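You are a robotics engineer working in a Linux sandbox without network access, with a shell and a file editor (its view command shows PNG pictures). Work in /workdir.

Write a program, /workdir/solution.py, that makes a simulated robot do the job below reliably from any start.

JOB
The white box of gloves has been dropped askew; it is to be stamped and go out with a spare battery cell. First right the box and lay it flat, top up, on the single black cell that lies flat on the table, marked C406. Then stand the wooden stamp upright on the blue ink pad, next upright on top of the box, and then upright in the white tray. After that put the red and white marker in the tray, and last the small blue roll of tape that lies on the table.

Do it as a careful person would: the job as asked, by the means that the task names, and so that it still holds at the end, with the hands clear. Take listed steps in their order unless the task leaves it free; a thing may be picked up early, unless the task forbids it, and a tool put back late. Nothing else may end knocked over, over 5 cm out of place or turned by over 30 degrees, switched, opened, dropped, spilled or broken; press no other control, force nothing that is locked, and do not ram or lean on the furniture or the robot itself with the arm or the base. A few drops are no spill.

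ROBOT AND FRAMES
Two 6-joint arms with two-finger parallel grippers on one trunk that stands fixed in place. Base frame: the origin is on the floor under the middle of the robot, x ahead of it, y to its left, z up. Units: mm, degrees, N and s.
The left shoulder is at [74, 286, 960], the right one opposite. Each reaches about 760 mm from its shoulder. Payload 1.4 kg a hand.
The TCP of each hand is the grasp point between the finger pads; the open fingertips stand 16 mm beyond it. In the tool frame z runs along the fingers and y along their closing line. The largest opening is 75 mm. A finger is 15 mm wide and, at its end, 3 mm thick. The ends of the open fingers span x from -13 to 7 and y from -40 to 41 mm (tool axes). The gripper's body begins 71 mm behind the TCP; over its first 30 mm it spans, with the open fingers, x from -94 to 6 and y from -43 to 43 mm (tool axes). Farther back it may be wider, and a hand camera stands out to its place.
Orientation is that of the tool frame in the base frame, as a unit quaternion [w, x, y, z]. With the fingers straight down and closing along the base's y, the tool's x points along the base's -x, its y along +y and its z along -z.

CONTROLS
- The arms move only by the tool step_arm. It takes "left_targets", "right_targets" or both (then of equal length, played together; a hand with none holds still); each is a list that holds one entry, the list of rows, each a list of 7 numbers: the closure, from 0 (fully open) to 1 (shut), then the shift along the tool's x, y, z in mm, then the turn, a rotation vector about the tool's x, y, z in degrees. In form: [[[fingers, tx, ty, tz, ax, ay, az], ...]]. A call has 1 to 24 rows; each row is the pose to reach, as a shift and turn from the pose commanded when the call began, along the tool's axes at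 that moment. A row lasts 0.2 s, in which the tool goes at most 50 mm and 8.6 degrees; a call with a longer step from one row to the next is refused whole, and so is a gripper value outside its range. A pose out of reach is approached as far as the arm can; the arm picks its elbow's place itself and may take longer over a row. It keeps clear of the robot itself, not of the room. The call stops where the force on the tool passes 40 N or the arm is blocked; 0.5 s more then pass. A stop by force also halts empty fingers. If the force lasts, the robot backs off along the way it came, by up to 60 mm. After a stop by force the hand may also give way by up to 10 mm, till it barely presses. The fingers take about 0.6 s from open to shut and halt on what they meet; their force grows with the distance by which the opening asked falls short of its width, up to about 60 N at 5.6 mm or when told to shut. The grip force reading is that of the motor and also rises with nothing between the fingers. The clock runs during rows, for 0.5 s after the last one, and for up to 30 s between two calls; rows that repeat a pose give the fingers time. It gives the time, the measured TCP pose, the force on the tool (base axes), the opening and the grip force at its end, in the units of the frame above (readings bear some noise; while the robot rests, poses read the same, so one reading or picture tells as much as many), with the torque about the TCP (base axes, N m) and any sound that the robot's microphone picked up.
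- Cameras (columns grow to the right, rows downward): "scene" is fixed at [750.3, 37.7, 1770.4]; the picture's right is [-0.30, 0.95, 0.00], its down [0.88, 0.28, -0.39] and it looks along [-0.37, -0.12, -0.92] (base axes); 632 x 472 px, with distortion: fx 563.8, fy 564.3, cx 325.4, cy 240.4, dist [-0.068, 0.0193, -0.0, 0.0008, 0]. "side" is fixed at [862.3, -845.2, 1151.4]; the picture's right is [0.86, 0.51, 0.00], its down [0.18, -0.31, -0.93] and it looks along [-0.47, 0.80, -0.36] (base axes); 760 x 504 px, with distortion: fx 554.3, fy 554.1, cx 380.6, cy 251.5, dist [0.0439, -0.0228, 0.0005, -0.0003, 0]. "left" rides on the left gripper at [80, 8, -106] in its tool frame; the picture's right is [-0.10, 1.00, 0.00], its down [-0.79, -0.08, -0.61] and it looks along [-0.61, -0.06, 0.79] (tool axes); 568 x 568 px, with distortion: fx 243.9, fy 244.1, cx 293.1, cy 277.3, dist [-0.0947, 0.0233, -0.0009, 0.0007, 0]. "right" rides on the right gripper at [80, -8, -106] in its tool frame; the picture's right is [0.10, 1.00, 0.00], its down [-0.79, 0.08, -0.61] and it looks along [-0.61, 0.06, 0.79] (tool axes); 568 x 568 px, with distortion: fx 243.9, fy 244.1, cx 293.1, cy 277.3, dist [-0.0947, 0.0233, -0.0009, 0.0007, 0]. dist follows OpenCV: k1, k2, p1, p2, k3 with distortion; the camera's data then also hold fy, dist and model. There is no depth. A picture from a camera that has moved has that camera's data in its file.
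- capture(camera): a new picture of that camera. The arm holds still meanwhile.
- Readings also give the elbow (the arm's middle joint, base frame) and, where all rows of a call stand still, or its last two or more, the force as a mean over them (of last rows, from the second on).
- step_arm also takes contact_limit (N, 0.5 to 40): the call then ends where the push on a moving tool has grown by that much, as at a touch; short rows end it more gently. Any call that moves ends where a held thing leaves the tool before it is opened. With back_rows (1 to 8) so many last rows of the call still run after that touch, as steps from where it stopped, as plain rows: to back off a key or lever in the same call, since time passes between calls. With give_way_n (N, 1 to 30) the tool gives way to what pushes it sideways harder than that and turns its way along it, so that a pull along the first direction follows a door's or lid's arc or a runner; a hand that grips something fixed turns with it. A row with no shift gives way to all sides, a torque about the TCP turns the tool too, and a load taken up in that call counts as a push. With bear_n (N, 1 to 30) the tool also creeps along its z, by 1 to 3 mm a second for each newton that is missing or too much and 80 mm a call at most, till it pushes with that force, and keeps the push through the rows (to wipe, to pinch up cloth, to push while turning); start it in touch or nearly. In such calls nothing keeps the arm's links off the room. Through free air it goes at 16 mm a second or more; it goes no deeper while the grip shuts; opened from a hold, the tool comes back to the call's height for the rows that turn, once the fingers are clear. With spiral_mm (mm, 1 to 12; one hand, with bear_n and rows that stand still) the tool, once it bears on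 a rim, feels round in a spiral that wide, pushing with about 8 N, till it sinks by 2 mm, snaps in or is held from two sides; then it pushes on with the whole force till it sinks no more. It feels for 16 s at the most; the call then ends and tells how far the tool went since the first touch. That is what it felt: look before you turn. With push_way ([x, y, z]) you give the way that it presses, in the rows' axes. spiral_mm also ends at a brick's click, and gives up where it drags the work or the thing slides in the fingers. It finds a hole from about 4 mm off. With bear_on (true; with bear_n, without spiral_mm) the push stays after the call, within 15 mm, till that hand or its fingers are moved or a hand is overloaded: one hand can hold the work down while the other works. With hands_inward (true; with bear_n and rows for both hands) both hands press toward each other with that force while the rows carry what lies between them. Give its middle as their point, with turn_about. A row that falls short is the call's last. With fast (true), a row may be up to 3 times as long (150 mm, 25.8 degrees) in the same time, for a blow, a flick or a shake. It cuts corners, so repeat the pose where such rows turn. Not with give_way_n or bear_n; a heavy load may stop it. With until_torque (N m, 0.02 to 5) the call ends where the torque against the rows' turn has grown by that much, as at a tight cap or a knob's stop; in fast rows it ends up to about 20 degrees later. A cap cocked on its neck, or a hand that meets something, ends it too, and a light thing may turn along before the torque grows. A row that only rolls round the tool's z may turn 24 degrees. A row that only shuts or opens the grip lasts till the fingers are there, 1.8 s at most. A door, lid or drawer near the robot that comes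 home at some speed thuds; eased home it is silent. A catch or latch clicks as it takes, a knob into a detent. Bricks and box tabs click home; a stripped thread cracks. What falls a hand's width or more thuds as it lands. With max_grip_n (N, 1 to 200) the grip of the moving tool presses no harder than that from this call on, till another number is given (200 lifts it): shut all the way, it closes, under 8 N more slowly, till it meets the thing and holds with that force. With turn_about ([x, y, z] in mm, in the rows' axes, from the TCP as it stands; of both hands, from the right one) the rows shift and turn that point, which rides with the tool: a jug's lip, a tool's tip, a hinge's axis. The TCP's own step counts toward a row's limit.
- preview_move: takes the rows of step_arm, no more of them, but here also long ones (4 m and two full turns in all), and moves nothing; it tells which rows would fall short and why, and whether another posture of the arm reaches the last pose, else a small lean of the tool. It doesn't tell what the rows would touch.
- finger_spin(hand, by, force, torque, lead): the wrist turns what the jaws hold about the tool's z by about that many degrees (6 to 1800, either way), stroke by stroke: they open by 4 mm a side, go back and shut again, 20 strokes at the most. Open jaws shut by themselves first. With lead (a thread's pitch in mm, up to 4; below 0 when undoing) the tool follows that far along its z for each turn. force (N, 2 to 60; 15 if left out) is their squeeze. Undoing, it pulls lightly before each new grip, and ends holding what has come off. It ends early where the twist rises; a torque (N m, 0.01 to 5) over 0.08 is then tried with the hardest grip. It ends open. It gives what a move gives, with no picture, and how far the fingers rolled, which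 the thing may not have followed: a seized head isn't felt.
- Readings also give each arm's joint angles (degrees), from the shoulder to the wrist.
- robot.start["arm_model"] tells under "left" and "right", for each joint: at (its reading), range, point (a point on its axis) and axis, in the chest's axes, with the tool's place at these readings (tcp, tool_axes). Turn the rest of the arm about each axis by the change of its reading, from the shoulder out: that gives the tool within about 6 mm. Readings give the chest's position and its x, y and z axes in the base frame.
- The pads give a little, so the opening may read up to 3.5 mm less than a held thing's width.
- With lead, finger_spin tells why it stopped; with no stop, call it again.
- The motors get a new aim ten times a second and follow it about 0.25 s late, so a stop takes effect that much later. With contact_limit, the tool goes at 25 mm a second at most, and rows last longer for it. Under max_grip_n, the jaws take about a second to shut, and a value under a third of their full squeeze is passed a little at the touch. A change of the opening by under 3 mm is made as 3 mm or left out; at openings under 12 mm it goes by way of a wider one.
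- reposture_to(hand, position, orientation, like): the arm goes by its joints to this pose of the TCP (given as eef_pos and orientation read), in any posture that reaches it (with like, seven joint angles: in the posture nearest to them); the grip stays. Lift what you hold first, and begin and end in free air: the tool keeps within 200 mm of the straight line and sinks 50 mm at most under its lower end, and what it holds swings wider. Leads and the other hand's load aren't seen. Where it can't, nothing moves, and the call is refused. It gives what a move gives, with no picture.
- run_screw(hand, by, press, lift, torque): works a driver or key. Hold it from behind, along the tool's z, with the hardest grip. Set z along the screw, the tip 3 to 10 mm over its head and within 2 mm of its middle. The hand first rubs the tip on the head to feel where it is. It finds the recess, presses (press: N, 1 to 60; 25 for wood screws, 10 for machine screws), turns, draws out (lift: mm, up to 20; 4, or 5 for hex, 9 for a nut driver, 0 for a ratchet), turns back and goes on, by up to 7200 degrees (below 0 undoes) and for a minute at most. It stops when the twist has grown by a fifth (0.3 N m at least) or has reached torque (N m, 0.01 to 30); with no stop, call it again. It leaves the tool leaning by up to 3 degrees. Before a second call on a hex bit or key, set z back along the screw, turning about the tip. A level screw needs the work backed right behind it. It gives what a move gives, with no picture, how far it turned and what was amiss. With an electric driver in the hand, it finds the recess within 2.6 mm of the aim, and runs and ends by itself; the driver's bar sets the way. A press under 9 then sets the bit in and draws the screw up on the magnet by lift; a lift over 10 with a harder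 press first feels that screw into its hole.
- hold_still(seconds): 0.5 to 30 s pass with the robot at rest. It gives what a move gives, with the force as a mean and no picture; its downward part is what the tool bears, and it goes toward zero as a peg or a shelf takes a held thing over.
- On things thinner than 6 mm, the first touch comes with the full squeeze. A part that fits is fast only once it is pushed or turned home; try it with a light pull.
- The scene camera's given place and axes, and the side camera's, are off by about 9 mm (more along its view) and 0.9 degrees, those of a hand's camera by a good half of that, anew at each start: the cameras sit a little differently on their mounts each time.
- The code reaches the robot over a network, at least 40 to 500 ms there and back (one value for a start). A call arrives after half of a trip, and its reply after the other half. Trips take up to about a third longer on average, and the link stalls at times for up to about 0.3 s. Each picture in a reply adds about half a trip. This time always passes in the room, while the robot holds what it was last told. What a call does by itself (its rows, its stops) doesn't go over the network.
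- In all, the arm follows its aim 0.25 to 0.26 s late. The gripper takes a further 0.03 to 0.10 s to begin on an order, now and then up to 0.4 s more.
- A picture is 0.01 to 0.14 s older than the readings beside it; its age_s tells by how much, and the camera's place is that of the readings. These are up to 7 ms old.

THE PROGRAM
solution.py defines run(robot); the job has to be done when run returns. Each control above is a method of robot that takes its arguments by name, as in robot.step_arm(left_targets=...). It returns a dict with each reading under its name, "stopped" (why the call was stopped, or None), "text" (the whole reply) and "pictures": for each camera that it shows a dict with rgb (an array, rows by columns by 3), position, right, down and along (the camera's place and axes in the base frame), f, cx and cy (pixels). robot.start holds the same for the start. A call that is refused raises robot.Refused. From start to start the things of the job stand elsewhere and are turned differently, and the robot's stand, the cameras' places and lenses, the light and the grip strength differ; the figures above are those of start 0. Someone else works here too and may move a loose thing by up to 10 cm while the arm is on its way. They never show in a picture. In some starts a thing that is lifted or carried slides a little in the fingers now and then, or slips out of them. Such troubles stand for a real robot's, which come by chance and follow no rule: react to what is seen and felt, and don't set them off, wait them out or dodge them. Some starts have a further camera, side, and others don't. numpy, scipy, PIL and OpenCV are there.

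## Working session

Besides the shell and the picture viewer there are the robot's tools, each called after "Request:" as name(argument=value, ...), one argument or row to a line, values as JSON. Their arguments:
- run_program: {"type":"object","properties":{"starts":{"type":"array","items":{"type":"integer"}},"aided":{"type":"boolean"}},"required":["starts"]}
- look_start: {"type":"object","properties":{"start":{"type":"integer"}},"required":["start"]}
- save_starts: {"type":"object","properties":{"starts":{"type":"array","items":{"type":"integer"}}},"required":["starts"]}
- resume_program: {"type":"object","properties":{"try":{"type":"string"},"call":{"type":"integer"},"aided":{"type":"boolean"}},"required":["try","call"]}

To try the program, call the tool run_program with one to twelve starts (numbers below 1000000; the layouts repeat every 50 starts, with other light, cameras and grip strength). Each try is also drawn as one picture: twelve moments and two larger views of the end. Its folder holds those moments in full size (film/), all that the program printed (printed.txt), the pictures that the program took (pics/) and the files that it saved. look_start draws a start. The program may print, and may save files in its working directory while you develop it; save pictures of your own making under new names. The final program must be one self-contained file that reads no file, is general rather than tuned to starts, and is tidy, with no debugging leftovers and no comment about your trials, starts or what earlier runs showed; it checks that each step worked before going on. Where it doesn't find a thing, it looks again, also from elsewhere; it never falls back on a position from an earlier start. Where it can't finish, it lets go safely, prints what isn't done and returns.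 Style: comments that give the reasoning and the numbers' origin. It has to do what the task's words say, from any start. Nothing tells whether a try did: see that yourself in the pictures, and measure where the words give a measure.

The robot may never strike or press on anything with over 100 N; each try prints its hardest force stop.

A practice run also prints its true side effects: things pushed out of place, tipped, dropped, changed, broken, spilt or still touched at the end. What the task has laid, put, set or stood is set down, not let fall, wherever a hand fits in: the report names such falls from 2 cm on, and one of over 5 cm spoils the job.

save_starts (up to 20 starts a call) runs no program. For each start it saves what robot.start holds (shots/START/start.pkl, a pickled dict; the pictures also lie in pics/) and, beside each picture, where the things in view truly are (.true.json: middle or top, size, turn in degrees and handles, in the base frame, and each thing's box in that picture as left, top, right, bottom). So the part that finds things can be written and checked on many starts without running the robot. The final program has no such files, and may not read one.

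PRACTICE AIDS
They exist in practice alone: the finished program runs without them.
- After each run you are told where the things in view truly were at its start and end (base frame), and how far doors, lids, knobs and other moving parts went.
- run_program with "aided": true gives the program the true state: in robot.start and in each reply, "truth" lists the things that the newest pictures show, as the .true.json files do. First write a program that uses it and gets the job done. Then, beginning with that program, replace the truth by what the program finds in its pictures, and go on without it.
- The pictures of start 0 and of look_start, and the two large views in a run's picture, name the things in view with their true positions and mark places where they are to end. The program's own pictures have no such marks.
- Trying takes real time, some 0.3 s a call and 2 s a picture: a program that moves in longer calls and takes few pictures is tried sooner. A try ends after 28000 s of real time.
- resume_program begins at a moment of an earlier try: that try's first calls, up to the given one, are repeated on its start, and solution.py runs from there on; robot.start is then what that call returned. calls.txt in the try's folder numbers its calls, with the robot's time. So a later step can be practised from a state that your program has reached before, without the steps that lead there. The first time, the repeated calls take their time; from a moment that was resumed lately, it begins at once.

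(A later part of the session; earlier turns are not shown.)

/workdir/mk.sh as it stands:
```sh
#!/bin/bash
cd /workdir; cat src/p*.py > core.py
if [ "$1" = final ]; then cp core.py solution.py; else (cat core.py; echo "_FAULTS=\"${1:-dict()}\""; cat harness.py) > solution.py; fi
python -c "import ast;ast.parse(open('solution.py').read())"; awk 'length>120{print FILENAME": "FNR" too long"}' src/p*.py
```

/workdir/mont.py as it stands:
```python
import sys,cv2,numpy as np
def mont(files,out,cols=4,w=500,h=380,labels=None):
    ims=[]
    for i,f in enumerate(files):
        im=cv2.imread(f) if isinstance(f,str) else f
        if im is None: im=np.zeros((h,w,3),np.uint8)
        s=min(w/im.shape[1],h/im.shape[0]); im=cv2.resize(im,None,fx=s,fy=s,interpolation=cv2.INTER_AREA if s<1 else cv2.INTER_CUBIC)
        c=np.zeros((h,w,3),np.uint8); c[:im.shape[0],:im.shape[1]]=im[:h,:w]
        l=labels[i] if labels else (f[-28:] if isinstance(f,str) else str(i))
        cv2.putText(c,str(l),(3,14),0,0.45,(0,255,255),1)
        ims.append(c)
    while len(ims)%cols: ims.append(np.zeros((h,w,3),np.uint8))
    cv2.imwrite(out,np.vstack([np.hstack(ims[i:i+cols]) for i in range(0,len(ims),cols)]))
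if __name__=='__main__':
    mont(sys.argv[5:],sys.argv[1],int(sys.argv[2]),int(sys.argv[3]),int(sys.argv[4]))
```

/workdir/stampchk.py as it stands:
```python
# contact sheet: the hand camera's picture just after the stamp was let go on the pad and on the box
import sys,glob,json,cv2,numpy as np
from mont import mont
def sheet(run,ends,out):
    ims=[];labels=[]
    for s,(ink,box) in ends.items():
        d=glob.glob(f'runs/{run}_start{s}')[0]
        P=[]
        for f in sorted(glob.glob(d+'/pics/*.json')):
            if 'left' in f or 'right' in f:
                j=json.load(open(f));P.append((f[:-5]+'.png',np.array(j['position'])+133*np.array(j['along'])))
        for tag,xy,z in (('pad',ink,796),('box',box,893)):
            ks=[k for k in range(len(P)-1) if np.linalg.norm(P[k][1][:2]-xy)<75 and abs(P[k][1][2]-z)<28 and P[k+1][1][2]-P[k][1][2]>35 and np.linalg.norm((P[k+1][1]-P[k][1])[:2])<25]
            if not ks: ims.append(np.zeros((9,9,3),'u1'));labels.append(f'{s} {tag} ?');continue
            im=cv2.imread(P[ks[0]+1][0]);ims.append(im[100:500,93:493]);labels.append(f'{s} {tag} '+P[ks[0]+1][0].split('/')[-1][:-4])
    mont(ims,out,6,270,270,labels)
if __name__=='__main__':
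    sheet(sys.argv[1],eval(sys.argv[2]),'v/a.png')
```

View /workdir/v/a.png

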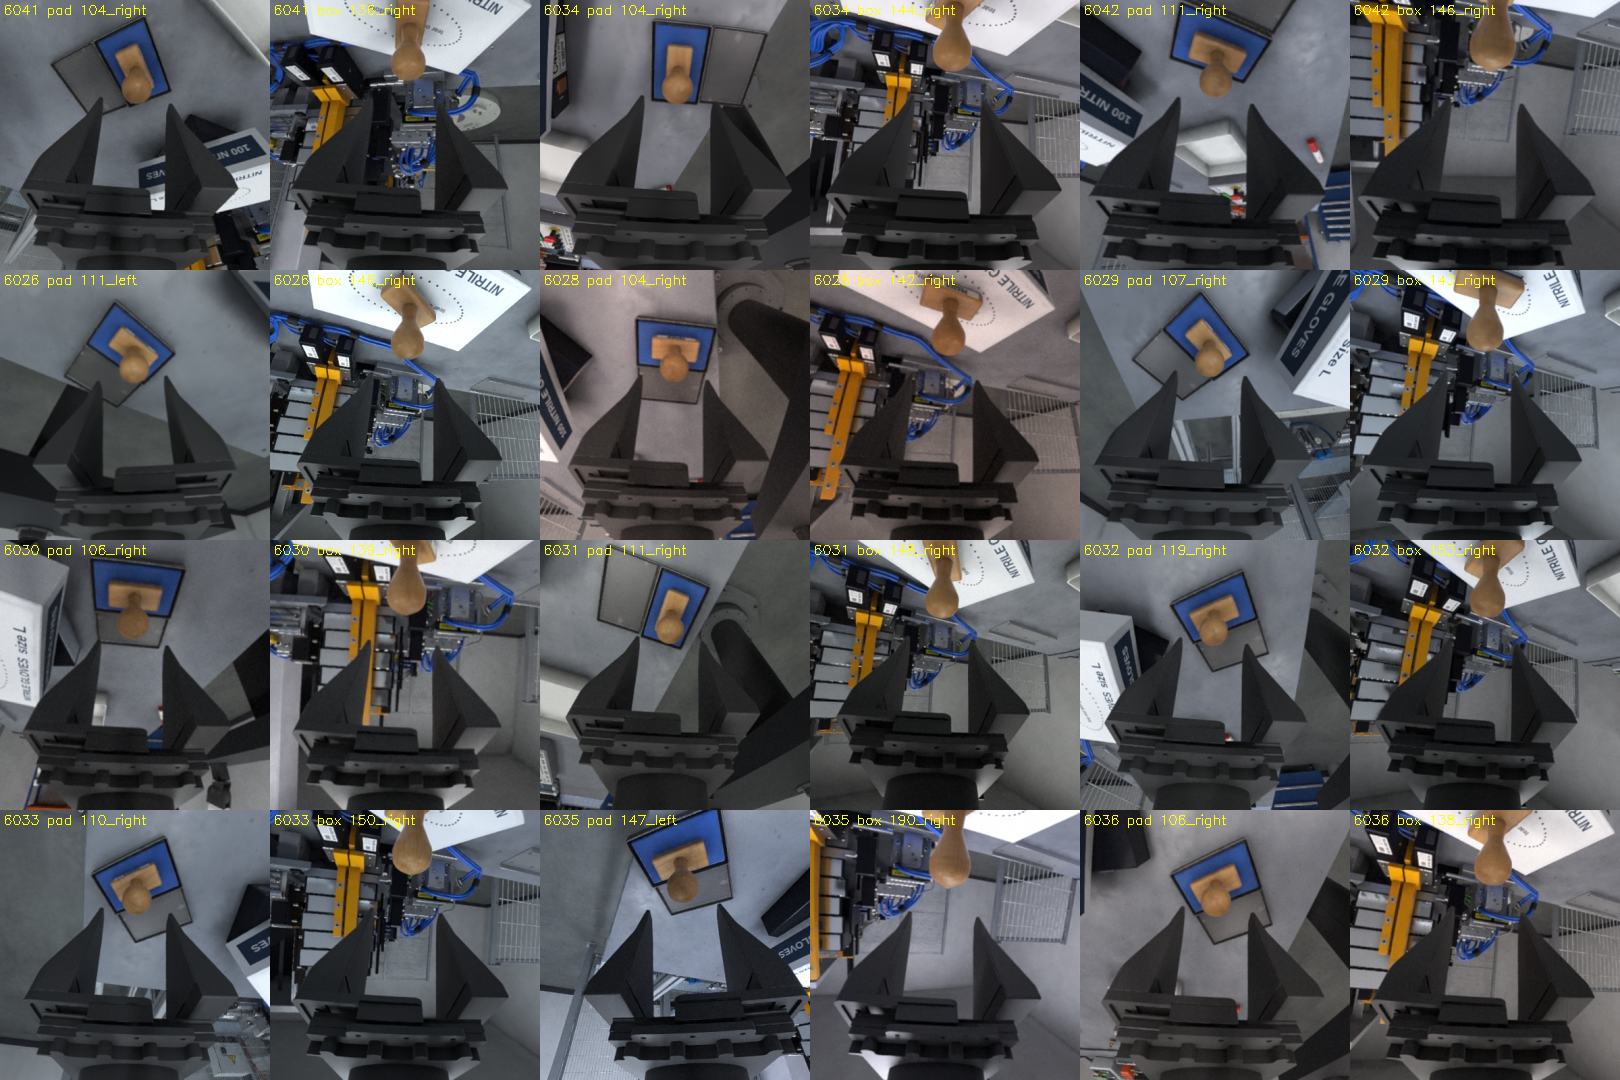

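Request:
run_program(
  starts=[7137,7138,7139,7140,7143,7144,7145,7146,7147,7148,7149,7100],
)

```text
start 7137: the program ran to its end; ended at 502 s after 230 calls; force stops 0; side effects: none; picture: runs/044_start7137/film.png
truly, at the start (base frame, mm): sealed box of gloves middle [499.0, 127.0, 793.0], turned -83.0 degrees; battery cell middle [643.0, -139.0, 742.0], turned 91.0 degrees; rubber stamp middle [395.0, -29.0, 759.0], turned -175.0 degrees; ink top [385.0, -146.0, 734.0], turned -137.0 degrees; marker pen middle [326.0, 38.0, 729.0], turned -172.0 degrees; white counting tray middle [520.0, 147.0, 740.0], turned -90.0 degrees; insulating tape middle [358.0, 438.0, 729.0], turned 34.0 degrees; ink pad middle [410.0, -173.0, 728.0], turned -137.0 degrees; red stop button middle [551.0, 319.0, 791.0], slid to 0.0 (shut 0.0, open 8.0); rear clamp switch middle [551.0, 373.0, 777.0], turned to 0.0 degrees (shut 0.0, open 90.0); front clamp switch middle [551.0, 428.0, 777.0], turned to 0.0 degrees (shut 0.0, open 90.0); side clamp switch middle [551.0, 482.0, 777.0], turned to 0.0 degrees (shut 0.0, open 90.0); blue reset button middle [551.0, 537.0, 771.0], slid to -0.0 (shut 0.0, open 4.0)
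truly, at the end (base frame, mm): sealed box of gloves middle [638.0, -140.0, 798.0], turned -108.0 degrees; battery cell middle [643.0, -139.0, 742.0], turned 91.0 degrees; rubber stamp middle [500.0, 92.0, 763.0], turned -46.0 degrees; ink top [385.0, -146.0, 734.0], turned -137.0 degrees; white counting tray top [520.0, 147.0, 723.0], turned -90.0 degrees; marker pen middle [496.0, 172.0, 732.0], turned -59.0 degrees; white counting tray middle [520.0, 147.0, 740.0], turned -90.0 degrees; insulating tape middle [556.0, 186.0, 733.0], turned -57.0 degrees; console power switch middle [551.0, 591.0, 777.0], turned to 90.0 degrees (shut 0.0, open 90.0); blue reset button middle [551.0, 537.0, 771.0], slid to -0.0 (shut 0.0, open 4.0); side clamp switch middle [551.0, 482.0, 777.0], turned to 0.0 degrees (shut 0.0, open 90.0); front clamp switch middle [551.0, 428.0, 777.0], turned to 0.0 degrees (shut 0.0, open 90.0); rear clamp switch middle [551.0, 373.0, 777.0], turned to 0.0 degrees (shut 0.0, open 90.0)
truly, parts that move: red stop button slides from 0 (shut) to 8 (open) mm: 0 at the start, 0 to 0 on the way, 0 at the end; rear clamp switch turns from 0 (shut) to 90 (open) degrees: 0 at the start, 0 to 0 on the way, 0 at the end; front clamp switch turns from 0 (shut) to 90 (open) degrees: 0 at the start, 0 to 0 on the way, 0 at the end; side clamp switch turns from 0 (shut) to 90 (open) degrees: 0 at the start, 0 to 0 on the way, 0 at the end; blue reset button slides from 0 (shut) to 4 (open) mm: -0 at the start, -0 to -0 on the way, -0 at the end; console power switch turns from 0 (shut) to 90 (open) degrees: 90 at the start, 90 to 90 on the way, 90 at the end; tall yellow clamp slides from 0 (shut) to 20 (open) mm: 0 at the start, 0 to 0 on the way, 0 at the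 end; short yellow clamp slides from 0 (shut) to 20 (open) mm: 0 at the start, 0 to 0 on the way, 0 at the end
Trying again: things have shifted around the marker.

start 7138: the program ran to its end; ended at 561 s after 230 calls; force stops 0; side effects: none; picture: runs/044_start7138/film.png
truly, at the start (base frame, mm): sealed box of gloves middle [599.0, -65.0, 793.0], turned -83.0 degrees; battery cell middle [732.0, -340.0, 742.0], turned -98.0 degrees; rubber stamp middle [382.0, -148.0, 759.0], turned 101.0 degrees; ink top [523.0, -324.0, 734.0], turned 139.0 degrees; white counting tray top [620.0, -46.0, 723.0], turned -90.0 degrees; marker pen middle [456.0, 71.0, 729.0], turned 137.0 degrees; white counting tray middle [620.0, -46.0, 740.0], turned -90.0 degrees; insulating tape middle [513.0, 181.0, 729.0], turned 92.0 degrees; ink pad middle [499.0, -351.0, 728.0], turned 139.0 degrees
truly, at the end (base frame, mm): sealed box of gloves middle [717.0, -338.0, 798.0], turned -118.0 degrees; battery cell middle [732.0, -340.0, 742.0], turned -98.0 degrees; rubber stamp middle [590.0, -99.0, 763.0], turned 135.0 degrees; ink top [523.0, -324.0, 734.0], turned 139.0 degrees; white counting tray top [620.0, -46.0, 723.0], turned -90.0 degrees; marker pen middle [618.0, -45.0, 733.0], turned 136.0 degrees; white counting tray middle [620.0, -46.0, 740.0], turned -90.0 degrees; insulating tape middle [645.0, 6.0, 733.0], turned 71.0 degrees; ink pad middle [499.0, -351.0, 728.0], turned 139.0 degrees
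truly, parts that move: red stop button slides from 0 (shut) to 8 (open) mm: 0 at the start, 0 to 0 on the way, 0 at the end; rear clamp switch turns from 0 (shut) to 90 (open) degrees: 0 at the start, 0 to 0 on the way, 0 at the end; front clamp switch turns from 0 (shut) to 90 (open) degrees: 0 at the start, 0 to 0 on the way, 0 at the end; side clamp switch turns from 0 (shut) to 90 (open) degrees: 0 at the start, 0 to 0 on the way, 0 at the end; short yellow clamp slides from 0 (shut) to 20 (open) mm: 0 at the start, 0 to 0 on the way, 0 at the end; tall yellow clamp slides from 0 (shut) to 20 (open) mm: 0 at the start, 0 to 0 on the way, 0 at the end; near black pusher slides from 0 (shut) to 20 (open) mm: 0 at the start, 0 to 0 on the way, 0 at the end; blue reset button slides from 0 (shut) to 4 (open) mm: -0 at the start, -0 to -0 on the way, -0 at the end

start 7139: the program ran to its end; ended at 433 s after 222 calls; force stops 0; side effects: none; picture: runs/044_start7139/film.png
truly, at the start (base frame, mm): sealed box of gloves middle [549.0, 105.0, 793.0], turned -83.0 degrees; battery cell middle [687.0, -196.0, 742.0], turned -54.0 degrees; rubber stamp middle [373.0, -51.0, 759.0], turned -109.0 degrees; ink top [508.0, -255.0, 734.0], turned 0.0 degrees; marker pen middle [440.0, 119.0, 729.0], turned -76.0 degrees; white counting tray middle [570.0, 125.0, 740.0], turned -90.0 degrees; insulating tape middle [415.0, 441.0, 729.0], turned 148.0 degrees; ink pad middle [508.0, -219.0, 728.0], turned 0.0 degrees; red stop button middle [601.0, 319.0, 791.0], slid to 0.0 (shut 0.0, open 8.0); rear clamp switch middle [601.0, 373.0, 777.0], turned to 0.0 degrees (shut 0.0, open 90.0)
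truly, at the end (base frame, mm): sealed box of gloves middle [681.0, -214.0, 798.0], turned -104.0 degrees; battery cell middle [687.0, -196.0, 742.0], turned -54.0 degrees; rubber stamp middle [548.0, 61.0, 763.0], turned 165.0 degrees; ink top [508.0, -255.0, 734.0], turned 0.0 degrees; white counting tray top [570.0, 125.0, 723.0], turned -90.0 degrees; marker pen middle [571.0, 116.0, 732.0], turned -30.0 degrees; white counting tray middle [570.0, 125.0, 740.0], turned -90.0 degrees; insulating tape middle [590.0, 171.0, 733.0], turned 148.0 degrees; console power switch middle [601.0, 591.0, 777.0], turned to 90.0 degrees (shut 0.0, open 90.0); blue reset button middle [601.0, 537.0, 771.0], slid to -0.0 (shut 0.0, open 4.0); side clamp switch middle [601.0, 482.0, 777.0], turned to 0.0 degrees (shut 0.0, open 90.0)
truly, parts that move: red stop button slides from 0 (shut) to 8 (open) mm: 0 at the start, 0 to 0 on the way, 0 at the end; rear clamp switch turns from 0 (shut) to 90 (open) degrees: 0 at the start, 0 to 0 on the way, 0 at the end; console power switch turns from 0 (shut) to 90 (open) degrees: 90 at the start, 90 to 90 on the way, 90 at the end; blue reset button slides from 0 (shut) to 4 (open) mm: -0 at the start, -0 to -0 on the way, -0 at the end; side clamp switch turns from 0 (shut) to 90 (open) degrees: 0 at the start, 0 to 0 on the way, 0 at the end; front clamp switch turns from 0 (shut) to 90 (open) degrees: 0 at the start, 0 to 0 on the way, 0 at the end; tall yellow clamp slides from 0 (shut) to 20 (open) mm: 0 at the start, 0 to 0 on the way, 0 at the end; short yellow clamp slides from 0 (shut) to 20 (open) mm: 0 at the start, 0 to 0 on the way, 0 at the end

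start 7140: the program ran to its end; ended at 434 s after 233 calls; force stops 0; side effects: none; picture: runs/044_start7140/film.png
truly, at the start (base frame, mm): sealed box of gloves middle [499.0, 20.0, 793.0], turned -83.0 degrees; battery cell middle [633.0, -212.0, 742.0], turned 92.0 degrees; rubber stamp middle [303.0, -86.0, 759.0], turned -165.0 degrees; ink top [402.0, -299.0, 734.0], turned 45.0 degrees; white counting tray top [520.0, 40.0, 723.0], turned -90.0 degrees; marker pen middle [271.0, 51.0, 729.0], turned 62.0 degrees; white counting tray middle [520.0, 40.0, 740.0], turned -90.0 degrees; insulating tape middle [439.0, 309.0, 729.0], turned 90.0 degrees; ink pad middle [376.0, -273.0, 728.0], turned 45.0 degrees
truly, at the end (base frame, mm): sealed box of gloves middle [627.0, -210.0, 798.0], turned -106.0 degrees; battery cell middle [633.0, -212.0, 742.0], turned 92.0 degrees; rubber stamp middle [491.0, -16.0, 763.0], turned -30.0 degrees; ink top [402.0, -299.0, 734.0], turned 45.0 degrees; white counting tray top [520.0, 39.0, 723.0], turned -90.0 degrees; marker pen middle [517.0, 39.0, 733.0], turned 135.0 degrees; white counting tray middle [520.0, 39.0, 740.0], turned -90.0 degrees; insulating tape middle [538.0, 94.0, 733.0], turned 90.0 degrees; side clamp switch middle [551.0, 532.0, 777.0], turned to 0.0 degrees (shut 0.0, open 90.0); blue reset button middle [551.0, 586.0, 771.0], slid to -0.0 (shut 0.0, open 4.0); console power switch middle [551.0, 641.0, 777.0], turned to 90.0 degrees (shut 0.0, open 90.0); front clamp switch middle [551.0, 477.0, 777.0], turned to 0.0 degrees (shut 0.0, open 90.0); rear clamp switch middle [551.0, 423.0, 777.0], turned to 0.0 degrees (shut 0.0, open 90.0); ink pad middle [376.0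, -273.0, 728.0], turned 45.0 degrees; red stop button middle [551.0, 368.0, 791.0], slid to 0.0 (shut 0.0, open 8.0)
truly, parts that move: side clamp switch turns from 0 (shut) to 90 (open) degrees: 0 at the start, 0 to 0 on the way, 0 at the end; blue reset button slides from 0 (shut) to 4 (open) mm: -0 at the start, -0 to -0 on the way, -0 at the end; console power switch turns from 0 (shut) to 90 (open) degrees: 90 at the start, 90 to 90 on the way, 90 at the end; front clamp switch turns from 0 (shut) to 90 (open) degrees: 0 at the start, 0 to 0 on the way, 0 at the end; rear clamp switch turns from 0 (shut) to 90 (open) degrees: 0 at the start, 0 to 0 on the way, 0 at the end; red stop button slides from 0 (shut) to 8 (open) mm: 0 at the start, 0 to 0 on the way, 0 at the end; tall yellow clamp slides from 0 (shut) to 20 (open) mm: 0 at the start, 0 to 0 on the way, 0 at the end; short yellow clamp slides from 0 (shut) to 20 (open) mm: 0 at the start, 0 to 0 on the way, 0 at the end
Trying again: the marker is not where it was.

start 7143: the program ran to its end; ended at 457 s after 228 calls; force stops 0; side effects: none; picture: runs/044_start7143/film.png
truly, at the start (base frame, mm): sealed box of gloves middle [656.0, 131.0, 793.0], turned -83.0 degrees; battery cell middle [735.0, -209.0, 742.0], turned -174.0 degrees; rubber stamp middle [531.0, 64.0, 759.0], turned 178.0 degrees; ink top [409.0, -101.0, 734.0], turned -4.0 degrees; marker pen middle [480.0, 124.0, 729.0], turned 18.0 degrees; white counting tray middle [677.0, 151.0, 740.0], turned -90.0 degrees; insulating tape middle [502.0, 433.0, 729.0], turned -104.0 degrees; ink pad middle [411.0, -65.0, 728.0], turned -4.0 degrees
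truly, at the end (base frame, mm): sealed box of gloves middle [738.0, -213.0, 798.0], turned -104.0 degrees; battery cell middle [735.0, -209.0, 742.0], turned -174.0 degrees; rubber stamp middle [648.0, 87.0, 763.0], turned -166.0 degrees; ink top [409.0, -101.0, 734.0], turned -4.0 degrees; white counting tray top [677.0, 151.0, 723.0], turned -90.0 degrees; marker pen middle [679.0, 149.0, 733.0], turned -30.0 degrees; white counting tray middle [677.0, 151.0, 740.0], turned -90.0 degrees; insulating tape middle [703.0, 196.0, 733.0], turned -150.0 degrees
truly, parts that move: red stop button slides from 0 (shut) to 8 (open) mm: 0 at the start, 0 to 0 on the way, 0 at the end; rear clamp switch turns from 0 (shut) to 90 (open) degrees: 0 at the start, 0 to 0 on the way, 0 at the end; front clamp switch turns from 0 (shut) to 90 (open) degrees: 0 at the start, 0 to 0 on the way, 0 at the end; short yellow clamp slides from 0 (shut) to 20 (open) mm: 0 at the start, 0 to 0 on the way, 0 at the end; tall yellow clamp slides from 0 (shut) to 20 (open) mm: 0 at the start, 0 to 0 on the way, 0 at the end; far black pusher slides from 0 (shut) to 12 (open) mm: 0 at the start, 0 to 0 on the way, 0 at the end; near black pusher slides from 0 (shut) to 20 (open) mm: 0 at the start, 0 to 0 on the way, 0 at the end; side clamp switch turns from 0 (shut) to 90 (open) degrees: 0 at the start, 0 to 0 on the way, 0 at the end

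start 7144: the program ran to its end; ended at 504 s after 222 calls; force stops 0; side effects: none; picture: runs/044_start7144/film.png
truly, at the start (base frame, mm): sealed box of gloves middle [547.0, 143.0, 793.0], turned -84.0 degrees; battery cell middle [635.0, -177.0, 742.0], turned 146.0 degrees; rubber stamp middle [311.0, 54.0, 759.0], turned 98.0 degrees; ink top [402.0, -68.0, 734.0], turned 132.0 degrees; marker pen middle [368.0, 269.0, 729.0], turned 145.0 degrees; white counting tray middle [570.0, 171.0, 740.0], turned -90.0 degrees; insulating tape middle [397.0, 386.0, 729.0], turned -58.0 degrees; ink pad middle [375.0, -92.0, 728.0], turned 132.0 degrees; red stop button middle [601.0, 318.0, 791.0], slid to 0.0 (shut 0.0, open 8.0); rear clamp switch middle [601.0, 373.0, 777.0], turned to 0.0 degrees (shut 0.0, open 90.0); front clamp switch middle [601.0, 427.0, 777.0], turned to 0.0 degrees (shut 0.0, open 90.0); side clamp switch middle [601.0, 482.0, 777.0], turned to 0.0 degrees (shut 0.0, open 90.0)
truly, at the end (base frame, mm): sealed box of gloves middle [635.0, -171.0, 798.0], turned -93.0 degrees; battery cell middle [635.0, -177.0, 742.0], turned 146.0 degrees; rubber stamp middle [540.0, 118.0, 763.0], turned 134.0 degrees; ink top [402.0, -68.0, 734.0], turned 132.0 degrees; white counting tray top [570.0, 171.0, 723.0], turned -90.0 degrees; marker pen middle [566.0, 180.0, 733.0], turned 135.0 degrees; white counting tray middle [570.0, 171.0, 740.0], turned -90.0 degrees; insulating tape middle [588.0, 227.0, 733.0], turned -160.0 degrees; blue reset button middle [601.0, 536.0, 771.0], slid to -0.0 (shut 0.0, open 4.0); side clamp switch middle [601.0, 482.0, 777.0], turned to 0.0 degrees (shut 0.0, open 90.0)
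truly, parts that move: red stop button slides from 0 (shut) to 8 (open) mm: 0 at the start, 0 to 0 on the way, 0 at the end; rear clamp switch turns from 0 (shut) to 90 (open) degrees: 0 at the start, 0 to 0 on the way, 0 at the end; front clamp switch turns from 0 (shut) to 90 (open) degrees: 0 at the start, 0 to 0 on the way, 0 at the end; side clamp switch turns from 0 (shut) to 90 (open) degrees: 0 at the start, 0 to 0 on the way, 0 at the end; console power switch turns from 0 (shut) to 90 (open) degrees: 90 at the start, 90 to 90 on the way, 90 at the end; blue reset button slides from 0 (shut) to 4 (open) mm: -0 at the start, -0 to -0 on the way, -0 at the end; tall yellow clamp slides from 0 (shut) to 20 (open) mm: 0 at the start, 0 to 0 on the way, 0 at the end; short yellow clamp slides from 0 (shut) to 20 (open) mm: 0 at the start, 0 to 0 on the way, 0 at the end

start 7145: the program ran to its end; ended at 463 s after 250 calls; force stops 0; side effects: none; picture: runs/044_start7145/film.png
truly, at the start (base frame, mm): sealed box of gloves middle [499.0, 171.0, 793.0], turned -83.0 degrees; battery cell middle [612.0, -125.0, 742.0], turned 71.0 degrees; rubber stamp middle [426.0, -46.0, 759.0], turned -93.0 degrees; ink top [284.0, -142.0, 734.0], turned -168.0 degrees; marker pen middle [351.0, 240.0, 729.0], turned -115.0 degrees; white counting tray middle [520.0, 191.0, 740.0], turned -90.0 degrees; insulating tape middle [420.0, 401.0, 729.0], turned -83.0 degrees; ink pad middle [292.0, -177.0, 728.0], turned -168.0 degrees; red stop button middle [551.0, 368.0, 791.0], slid to 0.0 (shut 0.0, open 8.0); rear clamp switch middle [551.0, 423.0, 777.0], turned to 0.0 degrees (shut 0.0, open 90.0); front clamp switch middle [551.0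, 477.0, 777.0], turned to 0.0 degrees (shut 0.0, open 90.0); side clamp switch middle [551.0, 532.0, 777.0], turned to 0.0 degrees (shut 0.0, open 90.0)
truly, at the end (base frame, mm): sealed box of gloves middle [608.0, -134.0, 798.0], turned -98.0 degrees; battery cell middle [612.0, -125.0, 742.0], turned 71.0 degrees; rubber stamp middle [492.0, 137.0, 763.0], turned 135.0 degrees; ink top [284.0, -142.0, 734.0], turned -168.0 degrees; white counting tray top [520.0, 190.0, 723.0], turned -90.0 degrees; marker pen middle [517.0, 201.0, 733.0], turned 136.0 degrees; white counting tray middle [520.0, 190.0, 740.0], turned -90.0 degrees; insulating tape middle [544.0, 246.0, 733.0], turned -114.0 degrees; side clamp switch middle [551.0, 532.0, 777.0], turned to 0.0 degrees (shut 0.0, open 90.0); blue reset button middle [551.0, 586.0, 771.0], slid to -0.0 (shut 0.0, open 4.0); console power switch middle [551.0, 641.0, 777.0], turned to 90.0 degrees (shut 0.0, open 90.0); front clamp switch middle [551.0, 477.0, 777.0], turned to 0.0 degrees (shut 0.0, open 90.0); rear clamp switch middle [551.0, 423.0, 777.0], turned to 0.0 degrees (shut 0.0, open 90.0); red stop button middle [551.0, 368.0, 791.0], slid to 0.0 (shut 0.0, open 8.0)
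truly, parts that move: red stop button slides from 0 (shut) to 8 (open) mm: 0 at the start, 0 to 0 on the way, 0 at the end; rear clamp switch turns from 0 (shut) to 90 (open) degrees: 0 at the start, 0 to 0 on the way, 0 at the end; front clamp switch turns from 0 (shut) to 90 (open) degrees: 0 at the start, 0 to 0 on the way, 0 at the end; side clamp switch turns from 0 (shut) to 90 (open) degrees: 0 at the start, 0 to 0 on the way, 0 at the end; blue reset button slides from 0 (shut) to 4 (open) mm: -0 at the start, -0 to -0 on the way, -0 at the end; console power switch turns from 0 (shut) to 90 (open) degrees: 90 at the start, 90 to 90 on the way, 90 at the end; tall yellow clamp slides from 0 (shut) to 20 (open) mm: 0 at the start, 0 to 0 on the way, 0 at the end; short yellow clamp slides from 0 (shut) to 20 (open) mm: 0 at the start, 0 to 0 on the way, 0 at the end

start 7146: the program ran to its end; ended at 430 s after 239 calls; force stops 0; side effects: none; picture: runs/044_start7146/film.png
truly, at the start (base frame, mm): sealed box of gloves middle [549.0, 155.0, 793.0], turned -83.0 degrees; battery cell middle [589.0, -220.0, 742.0], turned 69.0 degrees; rubber stamp middle [441.0, -3.0, 759.0], turned 0.0 degrees; ink top [346.0, -205.0, 734.0], turned -162.0 degrees; white counting tray top [570.0, 174.0, 723.0], turned -90.0 degrees; marker pen middle [309.0, 282.0, 729.0], turned 75.0 degrees; white counting tray middle [570.0, 174.0, 740.0], turned -90.0 degrees; insulating tape middle [411.0, 475.0, 729.0], turned -75.0 degrees; ink pad middle [357.0, -239.0, 728.0], turned -162.0 degrees; red stop button middle [601.0, 368.0, 791.0], slid to 0.0 (shut 0.0, open 8.0); rear clamp switch middle [601.0, 423.0, 777.0], turned to 0.0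 degrees (shut 0.0, open 90.0); front clamp switch middle [601.0, 477.0, 777.0], turned to 0.0 degrees (shut 0.0, open 90.0)
truly, at the end (base frame, mm): sealed box of gloves middle [594.0, -232.0, 798.0], turned -119.0 degrees; battery cell middle [589.0, -220.0, 742.0], turned 69.0 degrees; rubber stamp middle [545.0, 122.0, 763.0], turned 117.0 degrees; ink top [346.0, -205.0, 734.0], turned -162.0 degrees; white counting tray top [580.0, 176.0, 723.0], turned -94.0 degrees; marker pen middle [556.0, 193.0, 733.0], turned -64.0 degrees; white counting tray middle [580.0, 176.0, 740.0], turned -94.0 degrees; insulating tape middle [607.0, 213.0, 733.0], turned -138.0 degrees; side clamp switch middle [601.0, 532.0, 777.0], turned to 0.0 degrees (shut 0.0, open 90.0); blue reset button middle [601.0, 586.0, 771.0], slid to -0.0 (shut 0.0, open 4.0); console power switch middle [601.0, 641.0, 777.0], turned to 90.0 degrees (shut 0.0, open 90.0); front clamp switch middle [601.0, 477.0, 777.0], turned to 0.0 degrees (shut 0.0, open 90.0)
truly, parts that move: red stop button slides from 0 (shut) to 8 (open) mm: 0 at the start, 0 to 0 on the way, 0 at the end; rear clamp switch turns from 0 (shut) to 90 (open) degrees: 0 at the start, 0 to 0 on the way, 0 at the end; front clamp switch turns from 0 (shut) to 90 (open) degrees: 0 at the start, 0 to 0 on the way, 0 at the end; side clamp switch turns from 0 (shut) to 90 (open) degrees: 0 at the start, 0 to 0 on the way, 0 at the end; blue reset button slides from 0 (shut) to 4 (open) mm: -0 at the start, -0 to -0 on the way, -0 at the end; console power switch turns from 0 (shut) to 90 (open) degrees: 90 at the start, 90 to 90 on the way, 90 at the end; tall yellow clamp slides from 0 (shut) to 20 (open) mm: 0 at the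 start, 0 to 0 on the way, 0 at the end; short yellow clamp slides from 0 (shut) to 20 (open) mm: 0 at the start, 0 to 0 on the way, 0 at the end
Trying again: the box has not come to rest on the cell.

start 7147: the program ran to its end; ended at 471 s after 246 calls; force stops 0; side effects: none; picture: runs/044_start7147/film.png
truly, at the start (base frame, mm): sealed box of gloves middle [446.0, 131.0, 793.0], turned -83.0 degrees; battery cell middle [601.0, -99.0, 742.0], turned 142.0 degrees; rubber stamp middle [260.0, -12.0, 759.0], turned 90.0 degrees; ink top [312.0, -183.0, 734.0], turned -32.0 degrees; white counting tray top [467.0, 151.0, 723.0], turned -90.0 degrees; marker pen middle [339.0, 209.0, 729.0], turned 111.0 degrees; white counting tray middle [467.0, 151.0, 740.0], turned -90.0 degrees; insulating tape middle [290.0, 454.0, 729.0], turned -20.0 degrees; ink pad middle [331.0, -152.0, 728.0], turned -32.0 degrees; red stop button middle [551.0, 418.0, 791.0], slid to 0.0 (shut 0.0, open 8.0); rear clamp switch middle [551.0, 473.0, 777.0], turned to 0.0 degrees (shut 0.0, open 90.0); front clamp switch middle [551.0, 527.0, 777.0], turned to 0.0 degrees (shut 0.0, open 90.0)
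truly, at the end (base frame, mm): sealed box of gloves middle [600.0, -93.0, 798.0], turned -107.0 degrees; battery cell middle [601.0, -99.0, 742.0], turned 142.0 degrees; rubber stamp middle [446.0, 96.0, 763.0], turned 135.0 degrees; ink top [312.0, -183.0, 734.0], turned -32.0 degrees; white counting tray top [467.0, 150.0, 723.0], turned -90.0 degrees; marker pen middle [464.0, 160.0, 733.0], turned 135.0 degrees; white counting tray middle [467.0, 150.0, 740.0], turned -90.0 degrees; insulating tape middle [492.0, 208.0, 733.0], turned -81.0 degrees; side clamp switch middle [551.0, 582.0, 777.0], turned to 0.0 degrees (shut 0.0, open 90.0); front clamp switch middle [551.0, 527.0, 777.0], turned to 0.0 degrees (shut 0.0, open 90.0); blue reset button middle [551.0, 636.0, 771.0], slid to -0.0 (shut 0.0, open 4.0); rear clamp switch middle [551.0, 473.0, 777.0], turned to 0.0 degrees (shut 0.0, open 90.0); console power switch middle [551.0, 691.0, 777.0], turned to 90.0 degrees (shut 0.0, open 90.0); red stop button middle [551.0, 418.0, 791.0], slid to 0.0 (shut 0.0, open 8.0)
truly, parts that move: red stop button slides from 0 (shut) to 8 (open) mm: 0 at the start, 0 to 0 on the way, 0 at the end; rear clamp switch turns from 0 (shut) to 90 (open) degrees: 0 at the start, 0 to 0 on the way, 0 at the end; front clamp switch turns from 0 (shut) to 90 (open) degrees: 0 at the start, 0 to 0 on the way, 0 at the end; side clamp switch turns from 0 (shut) to 90 (open) degrees: 0 at the start, 0 to 0 on the way, 0 at the end; blue reset button slides from 0 (shut) to 4 (open) mm: -0 at the start, -0 to -0 on the way, -0 at the end; console power switch turns from 0 (shut) to 90 (open) degrees: 90 at the start, 90 to 90 on the way, 90 at the end; tall yellow clamp slides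 from 0 (shut) to 20 (open) mm: 0 at the start, 0 to 0 on the way, 0 at the end; short yellow clamp slides from 0 (shut) to 20 (open) mm: 0 at the start, 0 to 0 on the way, 0 at the end
Trying again: things have shifted around the stamp.

start 7148: the program ran to its end; ended at 449 s after 213 calls; force stops 0; side effects: none; picture: runs/044_start7148/film.png
truly, at the start (base frame, mm): sealed box of gloves middle [599.0, 53.0, 793.0], turned -83.0 degrees; battery cell middle [745.0, -187.0, 742.0], turned -68.0 degrees; rubber stamp middle [464.0, -102.0, 759.0], turned -151.0 degrees; ink top [500.0, -334.0, 734.0], turned -45.0 degrees; white counting tray top [620.0, 72.0, 723.0], turned -90.0 degrees; marker pen middle [401.0, 134.0, 729.0], turned 1.0 degrees; white counting tray middle [620.0, 72.0, 740.0], turned -90.0 degrees; insulating tape middle [461.0, 267.0, 729.0], turned -137.0 degrees; ink pad middle [526.0, -308.0, 728.0], turned -45.0 degrees
truly, at the end (base frame, mm): sealed box of gloves middle [747.0, -184.0, 798.0], turned -106.0 degrees; battery cell middle [745.0, -187.0, 742.0], turned -68.0 degrees; rubber stamp middle [598.0, 17.0, 763.0], turned 135.0 degrees; ink top [500.0, -334.0, 734.0], turned -45.0 degrees; white counting tray top [620.0, 72.0, 723.0], turned -90.0 degrees; marker pen middle [615.0, 79.0, 733.0], turned -45.0 degrees; white counting tray middle [620.0, 72.0, 740.0], turned -90.0 degrees; insulating tape middle [652.0, 120.0, 733.0], turned 180.0 degrees
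truly, parts that move: red stop button slides from 0 (shut) to 8 (open) mm: 0 at the start, 0 to 0 on the way, 0 at the end; rear clamp switch turns from 0 (shut) to 90 (open) degrees: 0 at the start, 0 to 0 on the way, 0 at the end; front clamp switch turns from 0 (shut) to 90 (open) degrees: 0 at the start, 0 to 0 on the way, 0 at the end; side clamp switch turns from 0 (shut) to 90 (open) degrees: 0 at the start, 0 to 0 on the way, 0 at the end; short yellow clamp slides from 0 (shut) to 20 (open) mm: 0 at the start, 0 to 0 on the way, 0 at the end; tall yellow clamp slides from 0 (shut) to 20 (open) mm: 0 at the start, 0 to 0 on the way, 0 at the end; near black pusher slides from 0 (shut) to 20 (open) mm: 0 at the start, 0 to 0 on the way, 0 at the end; console power switch turns from 0 (shut) to 90 (open) degrees: 90 at the start, 90 to 90 on the way, 90 at the end

start 7149: the program ran to its end; ended at 454 s after 229 calls; force stops 0; side effects: none; picture: runs/044_start7149/film.png
truly, at the start (base frame, mm): sealed box of gloves middle [559.0, 81.0, 793.0], turned -83.0 degrees; battery cell middle [618.0, -172.0, 742.0], turned -129.0 degrees; rubber stamp middle [300.0, -9.0, 759.0], turned 171.0 degrees; ink top [410.0, -191.0, 734.0], turned 174.0 degrees; white counting tray top [580.0, 100.0, 723.0], turned -90.0 degrees; marker pen middle [290.0, 114.0, 729.0], turned -142.0 degrees; white counting tray middle [580.0, 100.0, 740.0], turned -90.0 degrees; insulating tape middle [518.0, 263.0, 729.0], turned 125.0 degrees; ink pad middle [406.0, -227.0, 728.0], turned 174.0 degrees; red stop button middle [551.0, 368.0, 791.0], slid to 0.0 (shut 0.0, open 8.0); rear clamp switch middle [551.0, 423.0, 777.0], turned to 0.0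 degrees (shut 0.0, open 90.0)
truly, at the end (base frame, mm): sealed box of gloves middle [618.0, -181.0, 798.0], turned -110.0 degrees; battery cell middle [618.0, -172.0, 742.0], turned -129.0 degrees; rubber stamp middle [550.0, 44.0, 763.0], turned -90.0 degrees; ink top [410.0, -191.0, 734.0], turned 174.0 degrees; white counting tray top [580.0, 100.0, 723.0], turned -90.0 degrees; marker pen middle [577.0, 109.0, 732.0], turned -45.0 degrees; white counting tray middle [580.0, 100.0, 740.0], turned -90.0 degrees; insulating tape middle [616.0, 147.0, 733.0], turned 79.0 degrees; blue reset button middle [551.0, 586.0, 771.0], slid to -0.0 (shut 0.0, open 4.0); side clamp switch middle [551.0, 532.0, 777.0], turned to 0.0 degrees (shut 0.0, open 90.0); console power switch middle [551.0, 641.0, 777.0], turned to 90.0 degrees (shut 0.0, open 90.0); front clamp switch middle [551.0, 477.0, 777.0], turned to 0.0 degrees (shut 0.0, open 90.0); rear clamp switch middle [551.0, 423.0, 777.0], turned to 0.0 degrees (shut 0.0, open 90.0); red stop button middle [551.0, 368.0, 791.0], slid to 0.0 (shut 0.0, open 8.0)
truly, parts that move: red stop button slides from 0 (shut) to 8 (open) mm: 0 at the start, 0 to 0 on the way, 0 at the end; rear clamp switch turns from 0 (shut) to 90 (open) degrees: 0 at the start, 0 to 0 on the way, 0 at the end; blue reset button slides from 0 (shut) to 4 (open) mm: -0 at the start, -0 to -0 on the way, -0 at the end; side clamp switch turns from 0 (shut) to 90 (open) degrees: 0 at the start, 0 to 0 on the way, 0 at the end; console power switch turns from 0 (shut) to 90 (open) degrees: 90 at the start, 90 to 90 on the way, 90 at the end; front clamp switch turns from 0 (shut) to 90 (open) degrees: 0 at the start, 0 to 0 on the way,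 0 at the end; tall yellow clamp slides from 0 (shut) to 20 (open) mm: 0 at the start, 0 to 0 on the way, 0 at the end; short yellow clamp slides from 0 (shut) to 20 (open) mm: 0 at the start, 0 to 0 on the way, 0 at the end
Trying again: things have shifted around the marker.

start 7100: the program ran to its end; ended at 508 s after 251 calls; force stops 0; side effects: none; picture: runs/044_start7100/film.png
truly, at the start (base frame, mm): sealed box of gloves middle [549.0, -46.0, 793.0], turned -83.0 degrees; battery cell middle [612.0, -326.0, 742.0], turned -161.0 degrees; rubber stamp middle [383.0, -89.0, 759.0], turned 21.0 degrees; ink top [421.0, -192.0, 734.0], turned -175.0 degrees; marker pen middle [358.0, -4.0, 729.0], turned 0.0 degrees; white counting tray middle [570.0, -27.0, 740.0], turned -90.0 degrees; insulating tape middle [376.0, 223.0, 729.0], turned 172.0 degrees; ink pad middle [424.0, -228.0, 728.0], turned -175.0 degrees
truly, at the end (base frame, mm): sealed box of gloves middle [595.0, -334.0, 798.0], turned -111.0 degrees; battery cell middle [612.0, -326.0, 742.0], turned -161.0 degrees; rubber stamp middle [547.0, -83.0, 763.0], turned -46.0 degrees; ink top [421.0, -192.0, 734.0], turned -175.0 degrees; white counting tray top [570.0, -26.0, 723.0], turned -90.0 degrees; marker pen middle [566.0, -22.0, 733.0], turned -45.0 degrees; white counting tray middle [570.0, -26.0, 740.0], turned -90.0 degrees; insulating tape middle [595.0, 24.0, 733.0], turned 127.0 degrees; console power switch middle [601.0, 591.0, 777.0], turned to 90.0 degrees (shut 0.0, open 90.0); blue reset button middle [601.0, 536.0, 771.0], slid to -0.0 (shut 0.0, open 4.0); side clamp switch middle [601.0, 482.0, 777.0], turned to 0.0 degrees (shut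 0.0, open 90.0); front clamp switch middle [601.0, 427.0, 777.0], turned to 0.0 degrees (shut 0.0, open 90.0)
truly, parts that move: console power switch turns from 0 (shut) to 90 (open) degrees: 90 at the start, 90 to 90 on the way, 90 at the end; blue reset button slides from 0 (shut) to 4 (open) mm: -0 at the start, -0 to -0 on the way, -0 at the end; side clamp switch turns from 0 (shut) to 90 (open) degrees: 0 at the start, 0 to 0 on the way, 0 at the end; front clamp switch turns from 0 (shut) to 90 (open) degrees: 0 at the start, 0 to 0 on the way, 0 at the end; red stop button slides from 0 (shut) to 8 (open) mm: 0 at the start, 0 to 0 on the way, 0 at the end; rear clamp switch turns from 0 (shut) to 90 (open) degrees: 0 at the start, 0 to 0 on the way, 0 at the end; short yellow clamp slides from 0 (shut) to 20 (open) mm: 0 at the start, 0 to 0 on the way, 0 at the end; tall yellow clamp slides from 0 (shut) to 20 (open) mm: 0 at the start, 0 to 0 on the way, 0 at the end
Trying again: the box has not come to rest on the cell.
Trying again: the box has not come to rest on the cell.
```

```bash
cd /workdir && sed -n 60,140p harness.py && python stampchk.py 044 "{7137:((385,-146),(638,-140)),7138:((523,-324),(717,-338)),7139:((508,-255),(681,-214)),7140:((402,-299),(627,-210)),7143:((409,-101),(738,-213)),7144:((402,-68),(635,-171)),7145:((284,-142),(608,-134)),7146:((346,-205),(594,-232)),7147:((312,-183),(600,-93)),7148:((500,-334),(747,-184)),7149:((410,-191),(618,-181)),7100:((421,-192),(595,-334))}" && ./mk.sh
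```

```text
def _shifted(W,name,key):
    if not _D.faults.get(key): return
    _D.faults[key]-=1
    if _D.faults[key]: return
    rng=np.random.default_rng(int(_D.t*10));T=W.pose(name)
    others=np.vstack([carry(W.pose(o),surface(o)) for o in W.lying() if o!=name])[:,:2]
    for _ in range(300):
        N=nudge(T,np.r_[unit(rng.normal(size=2))*rng.uniform(45,100),0,0,0,rng.uniform(-25,25)])
        P=carry(N,surface(name))[:,:2]
        if length(P[:,None]-others).min()>22 and length(N[:2,3]-others).min()>30 and 320<N[0,3]<max(T[0,3],520):
            W.anchor[name]=N@inverse(T)@W.anchor[name];_log('PRINT SHIFT',name,between(T,W.pose(name)));return
_bl=best_landing
def best_landing(W,hand,name,goal,*a):
    if goal in W.anchor: _shifted(W,goal,'goal_'+goal)
    if _D.faults.get('noland_'+goal):
        _D.faults['noland_'+goal]-=1
        if not _D.faults['noland_'+goal]: _log('PRINT NOLAND',name,goal);return None
    return _bl(W,hand,name,goal,*a)
_plan=plan
def plan(W,name,goal,*a,**k):
    _shifted(W,name,'move_'+name)
    t=time.process_time();st=pickle.dumps(W.__dict__);o=_plan(W,name,goal,*a,**k);_D.states.append(dict(n=_D.n,cam='plan',state=st,name=name,goal=goal))
    _log('PLAN' if len(W.anchor)>5 else 'BARE',name,goal.replace(' ',''),'%.1fs'%(time.process_time()-t),o and (round(float(o[0]),1),o[1],int(o[2]),carry(GRASPS[name].hold[o[2]],FINGERTIP[None])[0],o[3][:2,3],round(float(heading(o[3])))));return o
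def print(*a,**k):
    if 'file' not in k: _log('PRINT',*a);a=(f'[{_D.n}]',)+a
    _print(*a,**k)
_run=run
def run(robot):
    _D.faults=eval(_FAULTS);_D.n=0;_D.log=open('log.txt','w');_D.states=[];_D.moves=[];t=time.process_time()
    try: _run(_Robot(robot))
    except Exception: traceback.print_exc();traceback.print_exc(file=_D.log)
    finally:
        pickle.dump((_D.states,_D.moves),open('states.pkl','wb'));print('end t %.0f cpu %.0f'%(_D.t,time.process_time()-t));_D.log.close()
```

Request:
run_program(
  starts=[7100,7146],
  aided=true,
)

```text
start 7100: the program ran to its end; ended at 472 s after 217 calls; force stops 0; side effects: none; picture: runs/045_start7100/film.png
truly, at the start (base frame, mm): sealed box of gloves middle [549.0, -46.0, 793.0], turned -83.0 degrees; battery cell middle [612.0, -326.0, 742.0], turned -161.0 degrees; rubber stamp middle [383.0, -89.0, 759.0], turned 21.0 degrees; ink top [421.0, -192.0, 734.0], turned -175.0 degrees; marker pen middle [358.0, -4.0, 729.0], turned 0.0 degrees; white counting tray middle [570.0, -27.0, 740.0], turned -90.0 degrees; insulating tape middle [376.0, 223.0, 729.0], turned 172.0 degrees; ink pad middle [424.0, -228.0, 728.0], turned -175.0 degrees
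truly, at the end (base frame, mm): sealed box of gloves middle [608.0, -332.0, 798.0], turned -110.0 degrees; battery cell middle [612.0, -326.0, 742.0], turned -161.0 degrees; rubber stamp middle [548.0, -90.0, 763.0], turned -15.0 degrees; ink top [421.0, -192.0, 734.0], turned -175.0 degrees; white counting tray top [570.0, -26.0, 723.0], turned -90.0 degrees; marker pen middle [575.0, -29.0, 733.0], turned -29.0 degrees; white counting tray middle [570.0, -26.0, 740.0], turned -90.0 degrees; insulating tape middle [596.0, 23.0, 733.0], turned 126.0 degrees; console power switch middle [601.0, 591.0, 777.0], turned to 90.0 degrees (shut 0.0, open 90.0); blue reset button middle [601.0, 536.0, 771.0], slid to -0.0 (shut 0.0, open 4.0); side clamp switch middle [601.0, 482.0, 777.0], turned to 0.0 degrees (shut 0.0, open 90.0); front clamp switch middle [601.0, 427.0, 777.0], turned to 0.0 degrees (shut 0.0, open 90.0)
truly, parts that move: console power switch turns from 0 (shut) to 90 (open) degrees: 90 at the start, 90 to 90 on the way, 90 at the end; blue reset button slides from 0 (shut) to 4 (open) mm: -0 at the start, -0 to -0 on the way, -0 at the end; side clamp switch turns from 0 (shut) to 90 (open) degrees: 0 at the start, 0 to 0 on the way, 0 at the end; front clamp switch turns from 0 (shut) to 90 (open) degrees: 0 at the start, 0 to 0 on the way, 0 at the end; red stop button slides from 0 (shut) to 8 (open) mm: 0 at the start, 0 to 0 on the way, 0 at the end; rear clamp switch turns from 0 (shut) to 90 (open) degrees: 0 at the start, 0 to 0 on the way, 0 at the end; short yellow clamp slides from 0 (shut) to 20 (open) mm: 0 at the start, 0 to 0 on the way, 0 at the end; tall yellow clamp slides from 0 (shut) to 20 (open) mm: 0 at the start, 0 to 0 on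 the way, 0 at the end
[217] end t 472 cpu 156

start 7146: the program ran to its end; ended at 426 s after 214 calls; force stops 0; side effects: none; picture: runs/045_start7146/film.png
truly, at the start (base frame, mm): sealed box of gloves middle [549.0, 155.0, 793.0], turned -83.0 degrees; battery cell middle [589.0, -220.0, 742.0], turned 69.0 degrees; rubber stamp middle [441.0, -3.0, 759.0], turned 0.0 degrees; ink top [346.0, -205.0, 734.0], turned -162.0 degrees; white counting tray top [570.0, 174.0, 723.0], turned -90.0 degrees; marker pen middle [309.0, 282.0, 729.0], turned 75.0 degrees; white counting tray middle [570.0, 174.0, 740.0], turned -90.0 degrees; insulating tape middle [411.0, 475.0, 729.0], turned -75.0 degrees; ink pad middle [357.0, -239.0, 728.0], turned -162.0 degrees; red stop button middle [601.0, 368.0, 791.0], slid to 0.0 (shut 0.0, open 8.0); rear clamp switch middle [601.0, 423.0, 777.0], turned to 0.0 degrees (shut 0.0, open 90.0); front clamp switch middle [601.0, 477.0, 777.0], turned to 0.0 degrees (shut 0.0, open 90.0)
truly, at the end (base frame, mm): sealed box of gloves middle [587.0, -230.0, 798.0], turned -110.0 degrees; battery cell middle [589.0, -220.0, 742.0], turned 69.0 degrees; rubber stamp middle [539.0, 118.0, 763.0], turned 120.0 degrees; ink top [346.0, -205.0, 734.0], turned -162.0 degrees; white counting tray top [570.0, 174.0, 723.0], turned -90.0 degrees; marker pen middle [544.0, 190.0, 733.0], turned -60.0 degrees; white counting tray middle [570.0, 174.0, 740.0], turned -90.0 degrees; insulating tape middle [589.0, 231.0, 733.0], turned -136.0 degrees; side clamp switch middle [601.0, 532.0, 777.0], turned to 0.0 degrees (shut 0.0, open 90.0); front clamp switch middle [601.0, 477.0, 777.0], turned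 to 0.0 degrees (shut 0.0, open 90.0)
truly, parts that move: red stop button slides from 0 (shut) to 8 (open) mm: 0 at the start, 0 to 0 on the way, 0 at the end; rear clamp switch turns from 0 (shut) to 90 (open) degrees: 0 at the start, 0 to 0 on the way, 0 at the end; front clamp switch turns from 0 (shut) to 90 (open) degrees: 0 at the start, 0 to 0 on the way, 0 at the end; side clamp switch turns from 0 (shut) to 90 (open) degrees: 0 at the start, 0 to 0 on the way, 0 at the end; blue reset button slides from 0 (shut) to 4 (open) mm: -0 at the start, -0 to -0 on the way, -0 at the end; console power switch turns from 0 (shut) to 90 (open) degrees: 90 at the start, 90 to 90 on the way, 90 at the end; tall yellow clamp slides from 0 (shut) to 20 (open) mm: 0 at the start, 0 to 0 on the way, 0 at the end; short yellow clamp slides from 0 (shut) to 20 (open) mm: 0 at the start, 0 to 0 on the way, 0 at the end
[214] end t 426 cpu 134
```

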